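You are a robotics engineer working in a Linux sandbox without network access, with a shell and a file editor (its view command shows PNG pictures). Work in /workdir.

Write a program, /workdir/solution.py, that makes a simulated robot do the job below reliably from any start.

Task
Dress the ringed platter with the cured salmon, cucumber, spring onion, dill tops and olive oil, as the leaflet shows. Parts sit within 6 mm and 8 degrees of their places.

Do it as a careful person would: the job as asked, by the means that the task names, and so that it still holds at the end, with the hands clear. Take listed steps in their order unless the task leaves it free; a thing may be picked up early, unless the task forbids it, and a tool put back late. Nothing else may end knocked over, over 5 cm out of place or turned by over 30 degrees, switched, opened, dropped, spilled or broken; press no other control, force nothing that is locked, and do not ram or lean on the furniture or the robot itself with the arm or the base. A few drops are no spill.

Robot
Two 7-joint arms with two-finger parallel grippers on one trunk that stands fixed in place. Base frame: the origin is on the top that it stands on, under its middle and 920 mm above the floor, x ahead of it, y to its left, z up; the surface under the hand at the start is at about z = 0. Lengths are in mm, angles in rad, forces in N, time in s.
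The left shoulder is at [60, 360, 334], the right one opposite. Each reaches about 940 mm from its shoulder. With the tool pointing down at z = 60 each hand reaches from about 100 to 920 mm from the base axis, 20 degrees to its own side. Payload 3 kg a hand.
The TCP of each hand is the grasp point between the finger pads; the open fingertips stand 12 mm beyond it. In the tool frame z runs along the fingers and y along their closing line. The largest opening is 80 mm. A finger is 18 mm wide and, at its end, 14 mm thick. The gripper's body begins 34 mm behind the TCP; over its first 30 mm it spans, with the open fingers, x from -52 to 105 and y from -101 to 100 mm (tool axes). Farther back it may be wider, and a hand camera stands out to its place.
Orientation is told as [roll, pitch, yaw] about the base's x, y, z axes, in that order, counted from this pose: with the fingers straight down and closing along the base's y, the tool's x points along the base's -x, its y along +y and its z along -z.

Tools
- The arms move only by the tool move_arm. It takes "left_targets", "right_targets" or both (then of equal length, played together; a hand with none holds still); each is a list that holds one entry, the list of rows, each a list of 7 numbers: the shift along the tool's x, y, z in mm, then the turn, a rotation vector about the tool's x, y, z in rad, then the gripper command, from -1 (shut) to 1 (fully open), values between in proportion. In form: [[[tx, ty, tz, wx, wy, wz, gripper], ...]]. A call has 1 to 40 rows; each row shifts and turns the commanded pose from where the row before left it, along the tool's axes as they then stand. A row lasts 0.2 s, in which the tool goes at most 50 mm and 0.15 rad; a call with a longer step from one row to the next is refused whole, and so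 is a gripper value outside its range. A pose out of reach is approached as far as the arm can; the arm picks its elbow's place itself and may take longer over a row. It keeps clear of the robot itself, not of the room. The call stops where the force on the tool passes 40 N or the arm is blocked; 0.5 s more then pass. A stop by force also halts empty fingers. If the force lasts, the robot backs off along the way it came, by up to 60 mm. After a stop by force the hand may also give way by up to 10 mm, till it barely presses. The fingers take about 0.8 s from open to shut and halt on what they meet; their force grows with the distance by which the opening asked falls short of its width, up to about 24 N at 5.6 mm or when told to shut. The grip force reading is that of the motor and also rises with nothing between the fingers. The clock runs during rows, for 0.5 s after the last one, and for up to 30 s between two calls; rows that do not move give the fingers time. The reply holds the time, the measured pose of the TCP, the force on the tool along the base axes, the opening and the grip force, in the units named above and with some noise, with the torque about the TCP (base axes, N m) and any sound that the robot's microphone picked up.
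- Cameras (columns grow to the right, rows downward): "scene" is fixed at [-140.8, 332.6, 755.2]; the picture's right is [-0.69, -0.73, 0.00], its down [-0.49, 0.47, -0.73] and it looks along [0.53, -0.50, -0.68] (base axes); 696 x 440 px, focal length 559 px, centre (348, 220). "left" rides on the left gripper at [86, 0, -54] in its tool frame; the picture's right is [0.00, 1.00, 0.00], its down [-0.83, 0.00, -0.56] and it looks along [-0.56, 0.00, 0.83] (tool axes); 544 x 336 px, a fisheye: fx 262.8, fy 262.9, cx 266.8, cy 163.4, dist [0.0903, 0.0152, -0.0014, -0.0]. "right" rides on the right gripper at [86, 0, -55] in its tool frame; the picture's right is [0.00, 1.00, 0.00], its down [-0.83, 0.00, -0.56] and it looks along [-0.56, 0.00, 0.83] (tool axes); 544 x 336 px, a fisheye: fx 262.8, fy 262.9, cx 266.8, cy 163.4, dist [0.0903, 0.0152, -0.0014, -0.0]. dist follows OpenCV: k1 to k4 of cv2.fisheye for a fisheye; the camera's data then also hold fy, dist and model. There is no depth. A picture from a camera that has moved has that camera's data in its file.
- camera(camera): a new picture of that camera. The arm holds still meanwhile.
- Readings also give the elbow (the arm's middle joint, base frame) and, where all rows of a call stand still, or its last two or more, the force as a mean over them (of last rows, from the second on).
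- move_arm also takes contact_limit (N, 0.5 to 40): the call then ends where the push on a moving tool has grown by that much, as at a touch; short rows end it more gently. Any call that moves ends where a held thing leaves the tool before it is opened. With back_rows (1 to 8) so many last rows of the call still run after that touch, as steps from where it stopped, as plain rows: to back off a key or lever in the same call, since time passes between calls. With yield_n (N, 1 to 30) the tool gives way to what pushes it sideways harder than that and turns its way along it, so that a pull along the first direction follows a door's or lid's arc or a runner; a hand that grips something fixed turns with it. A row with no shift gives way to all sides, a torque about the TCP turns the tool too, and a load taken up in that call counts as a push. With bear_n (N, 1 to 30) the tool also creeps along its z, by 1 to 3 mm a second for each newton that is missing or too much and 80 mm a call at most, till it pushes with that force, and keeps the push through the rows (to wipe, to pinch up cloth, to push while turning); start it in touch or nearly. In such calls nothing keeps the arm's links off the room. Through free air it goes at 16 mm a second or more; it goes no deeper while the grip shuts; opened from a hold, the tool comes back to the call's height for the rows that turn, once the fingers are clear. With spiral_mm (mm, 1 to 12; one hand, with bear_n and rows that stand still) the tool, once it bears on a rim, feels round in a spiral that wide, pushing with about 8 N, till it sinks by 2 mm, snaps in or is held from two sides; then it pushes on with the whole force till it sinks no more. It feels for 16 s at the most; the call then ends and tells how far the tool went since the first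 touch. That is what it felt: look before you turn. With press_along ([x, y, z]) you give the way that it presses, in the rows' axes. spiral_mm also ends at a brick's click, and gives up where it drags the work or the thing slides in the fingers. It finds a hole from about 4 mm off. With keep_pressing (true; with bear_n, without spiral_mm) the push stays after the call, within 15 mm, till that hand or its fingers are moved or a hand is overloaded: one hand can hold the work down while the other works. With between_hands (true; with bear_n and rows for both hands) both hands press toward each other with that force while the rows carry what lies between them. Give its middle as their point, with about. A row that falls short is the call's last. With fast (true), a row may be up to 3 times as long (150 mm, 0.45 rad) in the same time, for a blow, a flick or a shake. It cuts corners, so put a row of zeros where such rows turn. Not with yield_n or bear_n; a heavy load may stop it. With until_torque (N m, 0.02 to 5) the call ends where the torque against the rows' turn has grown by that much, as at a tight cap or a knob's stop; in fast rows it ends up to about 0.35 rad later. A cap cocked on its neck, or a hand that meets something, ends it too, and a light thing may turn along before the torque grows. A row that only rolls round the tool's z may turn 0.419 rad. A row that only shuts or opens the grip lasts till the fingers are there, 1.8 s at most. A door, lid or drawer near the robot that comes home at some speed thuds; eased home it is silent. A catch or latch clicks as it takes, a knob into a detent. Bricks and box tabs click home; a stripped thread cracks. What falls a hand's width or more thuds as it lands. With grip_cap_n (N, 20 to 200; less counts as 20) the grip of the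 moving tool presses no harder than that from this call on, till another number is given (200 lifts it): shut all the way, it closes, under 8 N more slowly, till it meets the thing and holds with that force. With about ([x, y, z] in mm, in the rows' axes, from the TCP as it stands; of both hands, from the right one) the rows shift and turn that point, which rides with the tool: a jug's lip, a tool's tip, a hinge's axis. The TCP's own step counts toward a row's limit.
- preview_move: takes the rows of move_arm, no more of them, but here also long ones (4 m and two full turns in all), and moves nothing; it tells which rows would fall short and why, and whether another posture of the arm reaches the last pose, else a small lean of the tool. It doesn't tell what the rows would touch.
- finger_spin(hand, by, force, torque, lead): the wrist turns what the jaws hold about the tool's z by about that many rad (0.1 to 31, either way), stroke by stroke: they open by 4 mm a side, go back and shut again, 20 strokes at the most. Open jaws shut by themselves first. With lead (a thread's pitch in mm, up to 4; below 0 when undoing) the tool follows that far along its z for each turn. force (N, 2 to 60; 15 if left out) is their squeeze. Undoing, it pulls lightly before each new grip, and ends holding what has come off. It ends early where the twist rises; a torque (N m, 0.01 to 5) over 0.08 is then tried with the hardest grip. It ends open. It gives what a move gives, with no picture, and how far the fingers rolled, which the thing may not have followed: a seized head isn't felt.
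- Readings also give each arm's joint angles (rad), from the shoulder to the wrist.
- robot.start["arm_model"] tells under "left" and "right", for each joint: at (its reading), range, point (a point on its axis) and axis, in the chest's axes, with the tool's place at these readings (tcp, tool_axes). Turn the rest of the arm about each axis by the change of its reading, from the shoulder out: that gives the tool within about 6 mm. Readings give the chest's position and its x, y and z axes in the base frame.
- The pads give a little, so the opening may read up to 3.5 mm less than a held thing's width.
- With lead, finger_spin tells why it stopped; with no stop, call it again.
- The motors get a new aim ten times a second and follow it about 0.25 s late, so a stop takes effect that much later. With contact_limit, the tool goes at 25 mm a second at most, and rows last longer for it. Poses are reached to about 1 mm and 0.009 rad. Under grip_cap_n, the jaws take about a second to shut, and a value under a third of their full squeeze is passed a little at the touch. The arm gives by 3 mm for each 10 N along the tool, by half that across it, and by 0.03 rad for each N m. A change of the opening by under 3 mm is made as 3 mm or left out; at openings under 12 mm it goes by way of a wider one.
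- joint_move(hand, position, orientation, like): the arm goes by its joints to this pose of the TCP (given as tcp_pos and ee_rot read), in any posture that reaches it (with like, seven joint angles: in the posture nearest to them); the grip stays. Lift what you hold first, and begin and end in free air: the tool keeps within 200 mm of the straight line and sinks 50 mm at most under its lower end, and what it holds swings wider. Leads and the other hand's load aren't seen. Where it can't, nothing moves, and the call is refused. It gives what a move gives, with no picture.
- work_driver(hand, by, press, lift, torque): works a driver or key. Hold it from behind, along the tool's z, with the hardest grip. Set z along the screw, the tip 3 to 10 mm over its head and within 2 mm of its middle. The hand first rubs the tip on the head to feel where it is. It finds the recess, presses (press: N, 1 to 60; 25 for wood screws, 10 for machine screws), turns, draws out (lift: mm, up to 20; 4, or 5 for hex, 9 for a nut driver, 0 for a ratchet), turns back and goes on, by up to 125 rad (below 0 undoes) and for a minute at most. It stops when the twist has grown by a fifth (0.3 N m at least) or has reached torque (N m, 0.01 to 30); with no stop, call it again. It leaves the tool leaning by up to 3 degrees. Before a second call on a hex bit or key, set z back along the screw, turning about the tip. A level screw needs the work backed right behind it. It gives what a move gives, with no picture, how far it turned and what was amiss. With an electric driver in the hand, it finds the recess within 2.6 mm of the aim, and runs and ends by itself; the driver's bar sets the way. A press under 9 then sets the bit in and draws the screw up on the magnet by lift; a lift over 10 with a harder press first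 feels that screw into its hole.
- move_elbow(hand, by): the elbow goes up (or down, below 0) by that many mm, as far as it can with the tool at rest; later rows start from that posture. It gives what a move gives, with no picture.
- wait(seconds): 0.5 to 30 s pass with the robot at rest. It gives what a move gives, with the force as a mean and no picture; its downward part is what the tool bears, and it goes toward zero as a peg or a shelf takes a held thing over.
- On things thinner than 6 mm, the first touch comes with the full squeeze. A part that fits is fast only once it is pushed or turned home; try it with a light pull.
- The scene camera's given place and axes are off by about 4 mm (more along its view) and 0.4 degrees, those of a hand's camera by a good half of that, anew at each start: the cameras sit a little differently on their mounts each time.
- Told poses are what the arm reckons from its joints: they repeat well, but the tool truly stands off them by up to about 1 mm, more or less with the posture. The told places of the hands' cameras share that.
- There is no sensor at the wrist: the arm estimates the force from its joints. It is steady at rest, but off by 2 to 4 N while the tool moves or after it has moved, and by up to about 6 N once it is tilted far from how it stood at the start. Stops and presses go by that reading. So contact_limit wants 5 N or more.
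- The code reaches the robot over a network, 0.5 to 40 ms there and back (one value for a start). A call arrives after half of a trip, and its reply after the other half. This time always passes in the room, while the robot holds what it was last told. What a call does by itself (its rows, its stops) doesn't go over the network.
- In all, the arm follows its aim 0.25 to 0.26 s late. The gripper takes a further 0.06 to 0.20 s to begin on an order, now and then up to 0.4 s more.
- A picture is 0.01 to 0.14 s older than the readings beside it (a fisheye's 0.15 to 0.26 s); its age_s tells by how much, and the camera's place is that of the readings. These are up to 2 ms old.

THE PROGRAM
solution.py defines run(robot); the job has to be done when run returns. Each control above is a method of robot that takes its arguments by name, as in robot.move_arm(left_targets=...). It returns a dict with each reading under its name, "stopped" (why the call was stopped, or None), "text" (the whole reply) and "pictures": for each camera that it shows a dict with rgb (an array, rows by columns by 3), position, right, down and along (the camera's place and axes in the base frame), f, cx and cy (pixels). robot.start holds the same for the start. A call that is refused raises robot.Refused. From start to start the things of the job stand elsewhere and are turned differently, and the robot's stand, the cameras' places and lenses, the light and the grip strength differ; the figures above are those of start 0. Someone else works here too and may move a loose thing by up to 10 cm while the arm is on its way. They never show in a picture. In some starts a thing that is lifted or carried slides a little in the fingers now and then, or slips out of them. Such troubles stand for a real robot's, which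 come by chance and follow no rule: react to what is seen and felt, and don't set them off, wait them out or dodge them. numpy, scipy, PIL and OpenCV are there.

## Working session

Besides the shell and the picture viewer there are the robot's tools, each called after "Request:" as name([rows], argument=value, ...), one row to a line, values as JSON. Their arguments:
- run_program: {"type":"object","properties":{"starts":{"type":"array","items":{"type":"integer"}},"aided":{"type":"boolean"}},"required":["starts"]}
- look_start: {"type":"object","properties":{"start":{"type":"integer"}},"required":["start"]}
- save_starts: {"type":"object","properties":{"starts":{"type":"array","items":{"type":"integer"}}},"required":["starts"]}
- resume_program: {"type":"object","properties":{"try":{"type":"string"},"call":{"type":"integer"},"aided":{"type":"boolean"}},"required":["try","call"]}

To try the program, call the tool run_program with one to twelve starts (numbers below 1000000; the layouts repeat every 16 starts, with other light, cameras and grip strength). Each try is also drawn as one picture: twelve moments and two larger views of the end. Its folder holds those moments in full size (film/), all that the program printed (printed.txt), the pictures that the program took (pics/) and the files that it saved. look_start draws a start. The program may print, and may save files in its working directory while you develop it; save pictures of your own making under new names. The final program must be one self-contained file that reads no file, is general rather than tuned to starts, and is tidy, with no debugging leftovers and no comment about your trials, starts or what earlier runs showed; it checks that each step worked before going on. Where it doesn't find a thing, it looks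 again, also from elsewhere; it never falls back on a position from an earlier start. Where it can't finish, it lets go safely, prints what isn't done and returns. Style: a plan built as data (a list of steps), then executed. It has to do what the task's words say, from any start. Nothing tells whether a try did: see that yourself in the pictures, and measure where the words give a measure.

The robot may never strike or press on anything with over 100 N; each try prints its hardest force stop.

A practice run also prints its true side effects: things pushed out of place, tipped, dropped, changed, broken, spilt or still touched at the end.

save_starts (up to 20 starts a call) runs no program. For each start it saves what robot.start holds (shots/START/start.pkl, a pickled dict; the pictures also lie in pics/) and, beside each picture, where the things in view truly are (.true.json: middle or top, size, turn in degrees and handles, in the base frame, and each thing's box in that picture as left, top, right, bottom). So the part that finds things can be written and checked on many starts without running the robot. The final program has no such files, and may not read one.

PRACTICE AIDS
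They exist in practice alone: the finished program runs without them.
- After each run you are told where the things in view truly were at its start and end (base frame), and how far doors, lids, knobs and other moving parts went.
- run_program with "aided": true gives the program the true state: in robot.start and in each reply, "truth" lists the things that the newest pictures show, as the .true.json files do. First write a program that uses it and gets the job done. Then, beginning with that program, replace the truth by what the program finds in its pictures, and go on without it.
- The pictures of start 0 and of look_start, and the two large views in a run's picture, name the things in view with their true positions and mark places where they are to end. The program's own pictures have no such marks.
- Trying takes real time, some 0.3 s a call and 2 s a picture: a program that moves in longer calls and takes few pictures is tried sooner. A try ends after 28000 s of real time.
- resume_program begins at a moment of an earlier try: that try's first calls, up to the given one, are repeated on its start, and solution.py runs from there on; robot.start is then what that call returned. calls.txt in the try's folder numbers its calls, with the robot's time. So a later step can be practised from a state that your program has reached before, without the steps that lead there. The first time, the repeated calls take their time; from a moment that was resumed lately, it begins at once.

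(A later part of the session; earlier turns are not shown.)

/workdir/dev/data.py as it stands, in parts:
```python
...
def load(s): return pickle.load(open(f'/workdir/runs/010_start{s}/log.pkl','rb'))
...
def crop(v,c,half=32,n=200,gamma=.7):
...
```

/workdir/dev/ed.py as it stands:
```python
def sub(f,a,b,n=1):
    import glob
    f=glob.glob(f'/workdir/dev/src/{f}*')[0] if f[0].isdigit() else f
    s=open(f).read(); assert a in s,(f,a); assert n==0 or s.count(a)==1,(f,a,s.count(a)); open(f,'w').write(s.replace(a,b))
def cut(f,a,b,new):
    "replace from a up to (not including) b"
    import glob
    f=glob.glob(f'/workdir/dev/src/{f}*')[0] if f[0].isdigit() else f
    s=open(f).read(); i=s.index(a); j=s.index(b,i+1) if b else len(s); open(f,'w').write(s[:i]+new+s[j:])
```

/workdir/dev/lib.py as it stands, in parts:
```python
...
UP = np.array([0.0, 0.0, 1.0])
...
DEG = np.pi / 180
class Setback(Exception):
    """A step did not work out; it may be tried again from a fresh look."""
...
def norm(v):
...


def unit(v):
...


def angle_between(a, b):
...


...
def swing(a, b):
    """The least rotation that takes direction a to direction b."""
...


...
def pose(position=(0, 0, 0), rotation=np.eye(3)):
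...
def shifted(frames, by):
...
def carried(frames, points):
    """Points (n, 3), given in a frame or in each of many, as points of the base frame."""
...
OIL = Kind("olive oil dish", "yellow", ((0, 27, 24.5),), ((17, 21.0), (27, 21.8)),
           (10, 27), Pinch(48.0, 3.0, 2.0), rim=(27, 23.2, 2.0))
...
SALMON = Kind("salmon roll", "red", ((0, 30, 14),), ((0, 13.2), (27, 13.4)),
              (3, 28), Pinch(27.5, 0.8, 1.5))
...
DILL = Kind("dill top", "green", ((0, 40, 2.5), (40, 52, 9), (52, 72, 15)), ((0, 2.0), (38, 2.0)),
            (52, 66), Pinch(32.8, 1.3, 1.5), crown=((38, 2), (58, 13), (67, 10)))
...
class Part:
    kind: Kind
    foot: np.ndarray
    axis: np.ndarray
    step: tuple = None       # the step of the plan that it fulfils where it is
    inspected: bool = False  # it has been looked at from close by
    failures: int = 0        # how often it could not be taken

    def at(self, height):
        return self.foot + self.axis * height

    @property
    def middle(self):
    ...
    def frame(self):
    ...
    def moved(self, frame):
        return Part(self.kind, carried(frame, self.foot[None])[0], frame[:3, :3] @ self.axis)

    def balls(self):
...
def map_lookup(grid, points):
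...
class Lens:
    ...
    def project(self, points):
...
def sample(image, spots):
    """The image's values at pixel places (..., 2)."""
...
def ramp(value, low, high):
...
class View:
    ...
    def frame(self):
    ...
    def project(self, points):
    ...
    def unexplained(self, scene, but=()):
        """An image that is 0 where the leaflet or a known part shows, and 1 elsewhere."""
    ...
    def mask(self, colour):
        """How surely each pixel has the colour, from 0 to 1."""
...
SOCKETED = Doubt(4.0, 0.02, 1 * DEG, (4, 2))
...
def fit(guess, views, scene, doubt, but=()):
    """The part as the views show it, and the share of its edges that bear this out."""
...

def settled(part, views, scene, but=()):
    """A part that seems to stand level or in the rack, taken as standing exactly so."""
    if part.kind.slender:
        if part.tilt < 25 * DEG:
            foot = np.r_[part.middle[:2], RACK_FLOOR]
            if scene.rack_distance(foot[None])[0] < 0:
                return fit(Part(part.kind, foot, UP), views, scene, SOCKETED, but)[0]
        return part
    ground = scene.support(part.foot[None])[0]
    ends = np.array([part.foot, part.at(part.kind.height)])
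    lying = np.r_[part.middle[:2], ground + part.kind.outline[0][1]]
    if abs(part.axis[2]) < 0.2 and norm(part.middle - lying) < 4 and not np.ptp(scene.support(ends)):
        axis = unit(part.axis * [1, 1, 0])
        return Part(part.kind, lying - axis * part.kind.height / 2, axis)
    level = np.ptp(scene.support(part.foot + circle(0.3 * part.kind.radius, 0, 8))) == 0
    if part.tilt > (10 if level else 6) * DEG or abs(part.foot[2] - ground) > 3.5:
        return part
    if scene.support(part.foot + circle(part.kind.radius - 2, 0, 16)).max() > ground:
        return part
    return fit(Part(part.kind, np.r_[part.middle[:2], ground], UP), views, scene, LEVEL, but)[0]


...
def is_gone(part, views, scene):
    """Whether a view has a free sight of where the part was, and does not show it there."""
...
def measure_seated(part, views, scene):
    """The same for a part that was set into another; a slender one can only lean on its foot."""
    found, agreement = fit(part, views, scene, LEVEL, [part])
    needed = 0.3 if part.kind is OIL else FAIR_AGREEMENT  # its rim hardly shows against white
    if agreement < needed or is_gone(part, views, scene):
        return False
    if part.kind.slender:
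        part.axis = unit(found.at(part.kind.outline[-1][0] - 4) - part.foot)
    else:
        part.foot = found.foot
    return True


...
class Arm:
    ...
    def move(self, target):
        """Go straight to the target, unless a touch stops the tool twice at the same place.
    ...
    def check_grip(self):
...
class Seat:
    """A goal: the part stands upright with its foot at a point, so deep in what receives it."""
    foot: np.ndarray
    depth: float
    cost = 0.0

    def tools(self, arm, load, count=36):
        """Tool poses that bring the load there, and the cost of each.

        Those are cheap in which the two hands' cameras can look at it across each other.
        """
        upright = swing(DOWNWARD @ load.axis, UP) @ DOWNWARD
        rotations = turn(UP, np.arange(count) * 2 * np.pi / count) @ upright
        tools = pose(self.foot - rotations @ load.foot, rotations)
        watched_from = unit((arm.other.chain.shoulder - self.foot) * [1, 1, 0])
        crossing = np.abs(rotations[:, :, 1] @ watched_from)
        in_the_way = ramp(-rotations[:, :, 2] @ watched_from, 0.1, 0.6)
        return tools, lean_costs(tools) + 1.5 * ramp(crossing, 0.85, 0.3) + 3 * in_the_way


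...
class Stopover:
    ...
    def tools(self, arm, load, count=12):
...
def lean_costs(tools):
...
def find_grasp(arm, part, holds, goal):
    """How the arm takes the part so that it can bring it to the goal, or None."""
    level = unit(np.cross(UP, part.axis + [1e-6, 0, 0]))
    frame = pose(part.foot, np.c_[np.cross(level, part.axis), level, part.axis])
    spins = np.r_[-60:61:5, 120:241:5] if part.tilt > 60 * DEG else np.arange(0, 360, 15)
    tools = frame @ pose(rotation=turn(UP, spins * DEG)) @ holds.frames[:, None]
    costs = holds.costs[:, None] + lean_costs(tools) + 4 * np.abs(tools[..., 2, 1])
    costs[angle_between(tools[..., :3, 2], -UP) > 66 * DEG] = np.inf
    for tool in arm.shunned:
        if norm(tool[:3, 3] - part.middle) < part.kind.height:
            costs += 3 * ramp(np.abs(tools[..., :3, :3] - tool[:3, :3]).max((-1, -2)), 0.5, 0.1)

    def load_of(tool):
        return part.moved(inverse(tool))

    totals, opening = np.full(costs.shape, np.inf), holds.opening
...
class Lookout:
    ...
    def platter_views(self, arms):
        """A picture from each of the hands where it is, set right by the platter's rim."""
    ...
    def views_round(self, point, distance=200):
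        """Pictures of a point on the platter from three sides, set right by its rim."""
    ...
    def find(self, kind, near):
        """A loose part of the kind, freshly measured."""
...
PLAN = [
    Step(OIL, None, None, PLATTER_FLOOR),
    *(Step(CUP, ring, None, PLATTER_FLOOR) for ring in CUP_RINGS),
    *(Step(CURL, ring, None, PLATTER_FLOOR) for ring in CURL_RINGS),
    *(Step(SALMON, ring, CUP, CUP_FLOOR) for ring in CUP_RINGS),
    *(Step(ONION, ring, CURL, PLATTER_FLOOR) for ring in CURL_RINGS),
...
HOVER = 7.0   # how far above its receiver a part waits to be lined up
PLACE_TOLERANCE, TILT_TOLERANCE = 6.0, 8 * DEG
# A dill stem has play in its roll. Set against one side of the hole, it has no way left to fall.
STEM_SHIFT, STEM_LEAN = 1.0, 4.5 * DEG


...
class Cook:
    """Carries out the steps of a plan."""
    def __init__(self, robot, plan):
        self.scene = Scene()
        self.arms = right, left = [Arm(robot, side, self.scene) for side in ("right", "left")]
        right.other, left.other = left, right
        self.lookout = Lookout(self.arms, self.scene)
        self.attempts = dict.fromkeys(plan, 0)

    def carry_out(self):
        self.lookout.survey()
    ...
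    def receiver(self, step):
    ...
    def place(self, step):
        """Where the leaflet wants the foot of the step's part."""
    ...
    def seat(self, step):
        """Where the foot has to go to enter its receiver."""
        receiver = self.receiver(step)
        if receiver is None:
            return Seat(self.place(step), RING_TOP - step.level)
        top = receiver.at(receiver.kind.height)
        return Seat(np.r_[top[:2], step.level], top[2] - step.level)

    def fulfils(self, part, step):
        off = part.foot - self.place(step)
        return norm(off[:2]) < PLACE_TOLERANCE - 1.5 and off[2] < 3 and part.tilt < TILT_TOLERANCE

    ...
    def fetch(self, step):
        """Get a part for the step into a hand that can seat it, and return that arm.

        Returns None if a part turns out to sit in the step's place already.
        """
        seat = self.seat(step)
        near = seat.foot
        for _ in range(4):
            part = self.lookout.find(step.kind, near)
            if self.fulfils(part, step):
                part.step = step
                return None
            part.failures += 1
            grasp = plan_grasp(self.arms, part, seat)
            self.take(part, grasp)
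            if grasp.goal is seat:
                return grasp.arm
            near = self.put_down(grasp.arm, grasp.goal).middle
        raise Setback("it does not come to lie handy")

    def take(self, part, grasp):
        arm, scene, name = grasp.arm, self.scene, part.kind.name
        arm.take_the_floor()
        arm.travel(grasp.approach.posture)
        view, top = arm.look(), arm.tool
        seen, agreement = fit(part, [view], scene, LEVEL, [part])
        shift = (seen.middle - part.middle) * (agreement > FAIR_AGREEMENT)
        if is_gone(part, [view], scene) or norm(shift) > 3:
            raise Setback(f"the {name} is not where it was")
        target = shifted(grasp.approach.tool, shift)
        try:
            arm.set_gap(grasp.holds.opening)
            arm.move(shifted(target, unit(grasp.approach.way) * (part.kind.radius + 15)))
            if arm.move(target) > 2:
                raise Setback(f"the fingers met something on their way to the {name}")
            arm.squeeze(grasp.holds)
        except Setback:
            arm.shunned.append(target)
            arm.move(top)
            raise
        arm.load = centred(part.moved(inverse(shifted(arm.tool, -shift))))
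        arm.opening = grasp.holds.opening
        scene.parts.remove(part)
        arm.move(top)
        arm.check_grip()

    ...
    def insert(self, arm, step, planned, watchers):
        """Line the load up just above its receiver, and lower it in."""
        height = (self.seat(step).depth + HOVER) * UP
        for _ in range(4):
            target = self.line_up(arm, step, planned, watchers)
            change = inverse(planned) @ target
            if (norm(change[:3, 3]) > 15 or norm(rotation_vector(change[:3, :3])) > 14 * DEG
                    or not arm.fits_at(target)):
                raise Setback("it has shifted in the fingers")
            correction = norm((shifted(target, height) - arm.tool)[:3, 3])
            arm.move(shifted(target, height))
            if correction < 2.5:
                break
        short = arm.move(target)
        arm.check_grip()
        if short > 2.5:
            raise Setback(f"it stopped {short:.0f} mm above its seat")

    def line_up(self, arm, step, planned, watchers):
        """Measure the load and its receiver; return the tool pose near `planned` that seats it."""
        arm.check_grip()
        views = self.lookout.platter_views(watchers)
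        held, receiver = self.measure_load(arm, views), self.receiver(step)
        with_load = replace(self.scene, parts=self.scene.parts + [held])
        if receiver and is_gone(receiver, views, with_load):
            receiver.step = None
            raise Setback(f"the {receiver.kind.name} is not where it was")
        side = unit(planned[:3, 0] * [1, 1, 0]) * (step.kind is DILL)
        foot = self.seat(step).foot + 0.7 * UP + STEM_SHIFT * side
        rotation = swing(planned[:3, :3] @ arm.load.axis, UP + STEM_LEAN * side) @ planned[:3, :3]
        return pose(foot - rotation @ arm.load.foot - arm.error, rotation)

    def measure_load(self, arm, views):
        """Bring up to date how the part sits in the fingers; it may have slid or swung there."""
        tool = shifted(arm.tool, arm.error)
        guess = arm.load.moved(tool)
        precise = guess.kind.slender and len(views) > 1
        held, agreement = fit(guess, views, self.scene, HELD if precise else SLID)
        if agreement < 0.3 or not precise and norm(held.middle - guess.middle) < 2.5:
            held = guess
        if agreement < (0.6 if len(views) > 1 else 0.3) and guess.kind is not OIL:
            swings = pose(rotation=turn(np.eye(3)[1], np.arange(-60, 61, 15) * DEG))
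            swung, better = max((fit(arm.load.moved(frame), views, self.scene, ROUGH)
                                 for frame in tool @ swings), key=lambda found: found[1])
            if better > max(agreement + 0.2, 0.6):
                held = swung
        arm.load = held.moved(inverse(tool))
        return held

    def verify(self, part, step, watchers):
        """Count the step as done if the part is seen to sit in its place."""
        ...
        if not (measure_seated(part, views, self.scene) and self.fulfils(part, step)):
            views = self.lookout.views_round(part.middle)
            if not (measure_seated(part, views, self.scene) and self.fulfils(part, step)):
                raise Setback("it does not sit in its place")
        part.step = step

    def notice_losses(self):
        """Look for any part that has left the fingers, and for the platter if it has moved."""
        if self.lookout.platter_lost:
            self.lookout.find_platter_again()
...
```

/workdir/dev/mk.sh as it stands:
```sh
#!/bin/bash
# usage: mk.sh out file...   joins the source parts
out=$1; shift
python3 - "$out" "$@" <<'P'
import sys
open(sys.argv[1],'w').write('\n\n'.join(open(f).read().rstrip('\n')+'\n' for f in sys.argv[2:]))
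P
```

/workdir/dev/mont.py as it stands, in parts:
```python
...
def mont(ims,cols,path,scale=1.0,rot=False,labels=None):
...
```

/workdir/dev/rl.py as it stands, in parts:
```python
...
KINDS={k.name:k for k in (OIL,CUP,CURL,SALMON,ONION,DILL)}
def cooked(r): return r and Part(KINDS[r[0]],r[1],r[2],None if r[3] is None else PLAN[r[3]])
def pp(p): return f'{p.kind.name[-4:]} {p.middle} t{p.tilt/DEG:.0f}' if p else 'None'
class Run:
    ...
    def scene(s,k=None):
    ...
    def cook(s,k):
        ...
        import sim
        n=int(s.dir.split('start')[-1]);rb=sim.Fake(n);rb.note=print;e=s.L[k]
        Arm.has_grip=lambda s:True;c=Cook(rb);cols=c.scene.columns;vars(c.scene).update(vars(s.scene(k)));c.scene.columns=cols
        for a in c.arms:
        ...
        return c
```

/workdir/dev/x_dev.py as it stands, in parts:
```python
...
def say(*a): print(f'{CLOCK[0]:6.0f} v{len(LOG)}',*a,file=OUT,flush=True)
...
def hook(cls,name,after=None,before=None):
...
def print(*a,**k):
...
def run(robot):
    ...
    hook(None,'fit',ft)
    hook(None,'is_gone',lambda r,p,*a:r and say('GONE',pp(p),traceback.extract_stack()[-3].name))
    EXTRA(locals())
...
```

```bash
cd /workdir/dev; cat > /tmp/e.py <<'E'
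from ed import *
sub('30','''    step: tuple = None       # the step''','''    belly: np.ndarray = field(default_factory=lambda: np.zeros(3))  # the way to its heavy side
    step: tuple = None       # the step''')
sub('30','''        return Part(self.kind, carried(frame, self.foot[None])[0], frame[:3, :3] @ self.axis)
''','''        return Part(self.kind, carried(frame, self.foot[None])[0], frame[:3, :3] @ self.axis,
                    frame[:3, :3] @ self.belly)
''')
sub('54','''def settled(part''','''def drooping(part, views, scene, but):
    """A dill top in the rack, leaning to the side to which its head spreads."""
    sides = unit(np.cross(UP, [view.eye - part.middle for view in views]))
    steps, offsets = np.arange(-22, 23), []
    for view, side in zip(views, sides):
        points = part.at(np.arange(45, 95)[:, None, None]) + steps[:, None] * side
        green = sample(view.mask("green") * view.unexplained(scene, but), view.project(points))
        offsets.append((green @ steps).sum() / (green.sum() + 1))
    axis = unit(UP + 3 * DEG * unit(np.linalg.lstsq(sides, offsets, rcond=0.1)[0]))
    return Part(part.kind, part.at(28) - 28 * axis, axis)


def settled(part''')
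sub('54','''                return fit(Part(part.kind, foot, UP), views, scene, SOCKETED, but)[0]
''','''                part = fit(Part(part.kind, foot, UP), views, scene, SOCKETED, but)[0]
                return drooping(part, views, scene, but) if part.kind is DILL else part
''')
sub('54','''a slender one can only lean on its foot."""''','''a slender one can only tip in its hole."""''')
sub('54','''        part.axis = unit(found.at(part.kind.outline[-1][0] - 4) - part.foot)
''','''        height = 17.0 if part.kind is DILL else 0.0  # a round foot slides the other way
        pivot = part.at(height)
        part.axis = unit(found.at(part.kind.outline[-1][0] - 4) - pivot)
        part.foot = pivot - height * part.axis
''')
sub('70','''    depth: float
    cost = 0.0
''','''    depth: float
    facing: np.ndarray = None  # where its heavy side should be
    cost = 0.0
''')
sub('70','''        return tools, lean_costs(tools) + 1.5 * ramp(crossing, 0.85, 0.3) + 3 * in_the_way
''','''        costs = lean_costs(tools) + 1.5 * ramp(crossing, 0.85, 0.3) + 3 * in_the_way
        if self.facing is not None:
            costs += 8 * ramp(rotations @ load.belly @ self.facing, 0.75, -1)
        return tools, costs
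''')
sub('70','''    costs[angle_between(tools[..., :3, 2], -UP) > 66''','''    if part.kind is DILL and part.tilt < 60 * DEG:
        costs += 2 * (tools[..., :3, 1] @ part.belly) ** 2
    costs[angle_between(tools[..., :3, 2], -UP) > 66''')
sub('85','''# A dill stem has play in its roll. Set against one side of the hole, it has no way left to fall.
STEM_SHIFT, STEM_LEAN = 1.0, 4.5 * DEG
''','''# A dill top falls askew in its roll unless it is set against the hole's wall on its heavy side.
# The roll is set off the other way, so that the dill comes to stand near the middle.
DILL_OFFSET, SALMON_OFFSET = 3.5, 2.2
''')
sub('85','''        self.attempts = dict.fromkeys(plan, 0)
''','''        self.attempts = dict.fromkeys(plan, 0)
        self.misfit = None  # a part that has just been seen to sit badly in its place
''')
sub('85','''        return Seat(np.r_[top[:2], step.level], top[2] - step.level)

    def fulfils(self, part, step):
        off = part.foot - self.place(step)
        return norm(off[:2]) < PLACE_TOLERANCE - 1.5 and''','''        foot = np.r_[top[:2], step.level]
        inward = unit(self.place(step) - foot - self.scene.platter[:3, 0])
        return Seat(foot, top[2] - step.level, inward if step.kind is DILL else None)

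    def fulfils(self, part, step):
        off = part.middle - self.place(step) - part.kind.height / 2 * UP
        return norm(off[:2]) < PLACE_TOLERANCE - 1 and''')
sub('85','''            part = self.lookout.find(step.kind, near)
''','''            part, self.misfit = self.misfit, None
            if part is None or part.kind is not step.kind:
                part = self.lookout.find(step.kind, near)
''')
sub('85','''            part.failures += 1
''','''            part.failures += 1
            part.belly = unit(part.axis * part.axis[2] - UP)
''')
sub('85','''        if is_gone(part, [view], scene) or norm(shift) > 3:
''','''        if part.kind.slender:  # one view tells its place only across the line of sight
            across = unit(np.cross(part.axis, view.eye - part.middle) * [1, 1, 0])
            shift = across * (shift @ across)
        if is_gone(part, [view], scene) or norm(shift) > 5:
''')
cut('85','''        short = arm.move(target)
        arm.check_grip()''','''    def line_up''','''        if step.kind.slender:
            foot = arm.load.foot
            arm.move(shifted(target, height - 2 * HOVER * UP))
            self.measure_load(arm, self.lookout.platter_views(watchers))
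            if norm(arm.load.foot - foot) > 5:
                raise Setback("it has missed the hole")
        short = arm.move(target)
        arm.check_grip()
        if short > 2.5:
            raise Setback(f"it stopped {short:.0f} mm above its seat")
        if step.kind is SALMON:
            aside = self.place(step) + SALMON_OFFSET * self.scene.platter[:3, 0]
            arm.move(shifted(target, aside - self.seat(step).foot))
        elif step.kind is DILL:
            aside = DILL_OFFSET * arm.load.moved(target).belly
            arm.move(shifted(target, aside))
            arm.move(shifted(target, aside - 2 * UP))

''')
cut('85','''        side = unit(planned[:3, 0]''','''        return pose(foot''','''        foot = self.seat(step).foot + 0.7 * UP
        rotation = swing(planned[:3, :3] @ arm.load.axis, UP) @ planned[:3, :3]
''')
sub('85','if agreement < (0.6 if len(views) > 1 else 0.3) and guess.kind is not OIL:','if agreement < (0.6 if precise else 0.3) and guess.kind is not OIL:')
cut('85','''            views = self.lookout.views_round(part.middle)''','''        part.step = step

    def notice''','''            views = self.lookout.views_round(part.middle)
            seen = measure_seated(part, views, self.scene)
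            if not (seen and self.fulfils(part, step)):
                if step.into:
                    measure_seated(self.receiver(step), views, self.scene)
                self.misfit = part if seen else None
                raise Setback("it does not sit in its place")
''')
sub('x_dev.py','''    hook(None,'is_gone\'''','''    def lg(s,arm,way):
        l=arm.load
        if l.kind is DILL:
            T=[t for t in TR[0] if 'dill' in t['name'] and norm(t['centre']-l.moved(arm.tool).middle)<40];sd=np.degrees(np.arctan2(arm.tool[1,0],arm.tool[0,0]));b=l.moved(arm.tool).belly
            say(f"release {arm.side} side {sd:.0f} gap {arm.gap} stem y {l.at(58)[1]:.1f} belly {(np.degrees(np.arctan2(b[1],b[0]))-sd+180)%360-180:.0f} spin",T and round((T[0]['yaw']-sd+180)%360-180))
    hook(Cook,'let_go',before=lg)
    hook(None,'is_gone\'''')
sub('rl.py',"Part(KINDS[r[0]],r[1],r[2],None","Part(KINDS[r[0]],r[1],r[2],step=None")
sub('rl.py',"Cook(rb)","Cook(rb,PLAN)")
E
PYTHONPATH=. python3 /tmp/e.py; sed -n 4,12p src/10_geom.py; ./mk.sh lib.py src/*.py; cat > /tmp/t.py <<'E'
from rl import *
r=Run('026_start38');sc=r.scene(25);p=[p for p in sc.parts if p.kind is OIL][0]
print(map_lookup(sc.boards,p.foot[None]),r.L[25]['tool'])
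mont([crop(r.view(k),p.middle,70,240)[0] for k in (22,23,24,25)],4,'../v/a.png',labels=list('abcd'))
E
OMP_NUM_THREADS=1 PYTHONPATH=.:$PYTHONPATH python3 /tmp/t.py; cat sim.py | tail -60
```

```text
def norm(v):
    return np.linalg.norm(v, axis=-1)


def unit(v):
    v = np.asarray(v, float)
    return v / np.maximum(norm(v), 1e-9)[..., None]


[139.6] [[  -0.9    0.4   -0.1  467.7]
 [   0.4    0.9    0.  -497.5]
 [   0.1    0.    -1.    87.6]
 [   0.     0.     0.     1. ]]
"kinematic stand-in that runs the whole plan on a mapped scene, without pictures"
import sys,time,pickle,os,glob,lib
from lib import *
np.set_printoptions(precision=1,suppress=True,linewidth=200)
class Fake:
    class Refused(Exception): pass
    def __init__(s,n):
        s.start=pickle.load(open(f'/workdir/shots/{n%16}/start.pkl','rb'));s.d=dict(s.start,stopped=None);s.way=0;s.n=0
        s.C={k:Chain(s.start['arm_model'][k],np.array([0,0,334.])) for k in ('left','right')}
    def put(s,h,q):
        t=s.C[h].tool_pose(q);s.d.update({h+'_tcp_pos':t[:3,3],h+'_ee_rot':Rotation.from_matrix(t[:3,:3]@DOWNWARD).as_euler('xyz'),h+'_joint angles':q});return s.d
    def joint_move(s,hand,position,orientation,like):
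        s.n+=1;s.way+=np.abs(np.array(like)-s.d[hand+'_joint angles']).max();return s.put(hand,np.array(like))
    def move_arm(s,contact_limit=None,**k):
        (key,(rows,)),=k.items();h=key.split('_')[0];c=s.C[h];q=np.array(s.d[h+'_joint angles']);t=c.tool_pose(q)
        for r in rows:
            t=t@pose(r[:3],rotation_matrix(r[3:6]))
            def err(q): d=inverse(t)@c.tool_pose(q);return np.r_[d[:3,3]/1000,rotation_vector(d[:3,:3])]
            for _ in range(2): e=err(q);J=np.array([err(q+1e-5*x)-e for x in np.eye(7)]).T/1e-5;q=q-np.linalg.pinv(J,1e-3)@e
            if c.leeway(q)<0: s.note('joint limit')
        s.d[h+'_finger_gap']=40*(r[6]+1);return s.put(h,q)
    def wait(s,seconds): return s.d
def scene_for(n):
    if os.path.exists(f'/tmp/scene{n}.pkl'):
        d=vars(pickle.load(open(f'/tmp/scene{n}.pkl','rb')));K={k.name:k for k in (OIL,CUP,CURL,SALMON,ONION,DILL)}
        d['parts']=[Part(K[p.kind.name],p.foot,p.axis) for p in d['parts']];d['unknown']=0;return d
def one(n):
    out=[f'== {n}'];rb=Fake(n);rb.note=out.append;lib.print=lambda s:out.append(s) if s not in out[-3:] and 'to be seen' not in s and 'Not done' not in s else 0
    def survey(s): vars(s.scene).update(scene_for(n))
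    def inspect(s,p): s.views_of(p.middle,175,32*DEG,[()]*3);p.inspected=True;return p
    class V:
        def __init__(s,a): s.eye=(a.tool@a.mount)[:3,3]
    Lookout.survey,Lookout.inspect,Lookout.sweep=survey,inspect,lambda s:0
    Arm.look=lambda s:V(s);Arm.has_grip=lambda s:True;Arm.squeeze=lambda s,h:s.set_gap(h.pinch.width)
    lib.fit=lambda g,*a,**k:(g,1);lib.is_gone=lambda *a:False;lib.register=lambda *a:np.zeros(3)
    def verify(s,p,step,*a): p.step=step
    Cook.verify=verify;lib.measure_seated=lambda *a:True
    if not hasattr(Cook,'pw'): Cook.pw,Cook.co=Cook.post_watcher,Cook.attempt
    W=[];T=[]
    def pw(s,arm,d,point,*a):
        r=s.pw(arm,d,point,*a);e=V(arm.other).eye-point;W.append(f"{norm(e):.0f}/{angle_between(e,UP)/DEG:.0f}/{angle_between(e*[1,1,0],(V(arm).eye-point)*[1,1,0])/DEG:.0f}");return r
    def co(s,step): t=time.time();k=rb.n;s.co(step);T.append(f'{time.time()-t:.0f}s{rb.n-k}')
    Cook.post_watcher,Cook.attempt=pw,co
    if not hasattr(lib,'pg'): lib.pg=lib.plan_grasp
    def pg(arms,p,seat):
        g=lib.pg(arms,p,seat)
        if g.goal is not seat: out.append(f'  stopover {p.kind.name} {p.middle} {p.axis} {g.arm.side} {g.cost:.1f} w{g.holds.pinch.width}')
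        return g
    lib.plan_grasp=pg;lib.ATTEMPTS=2
    for f in EXTRAS: f(locals())
    run(rb);out+=[' '.join(W),' '.join(T)+f' way {rb.way:.0f}'];return '\n'.join(out[:12]+out[12:][-2:])
EXTRAS=[]
if __name__=='__main__':
    from multiprocessing import Pool
    for r in Pool(2).imap(one,[int(a) for a in sys.argv[1:]] or [16,18,19,22,23,24,25,27,28,30]): print(r,flush=True)
```

View /workdir/v/a.png

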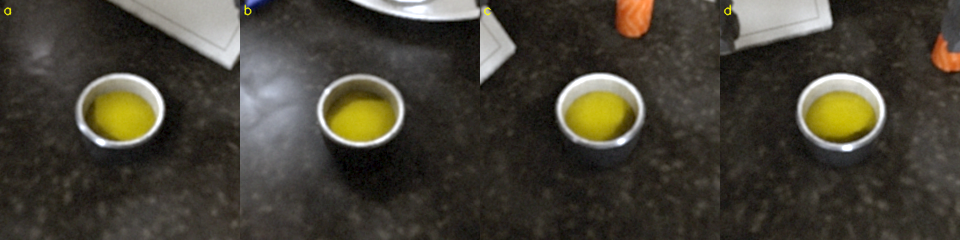

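```bash
cd /workdir/dev; OMP_NUM_THREADS=1 timeout 550 python3 sim.py 23 27 2>&1 | cut -c1-170 | tail -22; ./mk.sh ../solution.py src/*.py x_dev.py
```

```text
== 23
  stopover salmon roll [ 425.4 -297.6   13.2] [1. 0. 0.] right 10.9 w27.5
  stopover dill top [435.2 158.5   9.7] [ 0.4 -0.9  0.2] right 6.8 w34.8
297/60/80 297/60/100 269/60/140 297/60/120 297/60/90 240/60/50 297/60/110 240/60/149 269/60/130 240/60/150 326/60/70 240/60/131 297/60/100
6s9 2s9 2s13 2s20 0s0 2s10 2s11 3s13 4s10 16s17 2s9 2s10 3s12 14s22 9s16 way 215
== 27
  stopover salmon roll [ 349.2 -542.7   13.7] [ 0. -1. -0.] right 11.4 w27.5
  stopover dill top [440.4 -60.8  10.7] [0.6 0.7 0.2] right 6.7 w34.8
  stopover dill top [425.6  43.   10.7] [ 0.6 -0.7  0.2] right 5.8 w34.8
  stopover dill top [572.6  15.7   9.5] [0.7 0.7 0.2] right 8.6 w34.8
298/60/100 326/60/90 298/60/80 298/60/70 298/60/60 298/60/100 298/60/80 384/60/100 269/60/70 269/60/130 298/60/110 240/60/121 240/60/140 240/60/130
2s8 2s9 2s9 2s11 2s11 2s10 0s0 0s0 4s9 4s10 16s16 3s10 6s11 6s20 11s17 11s21 way 207
```

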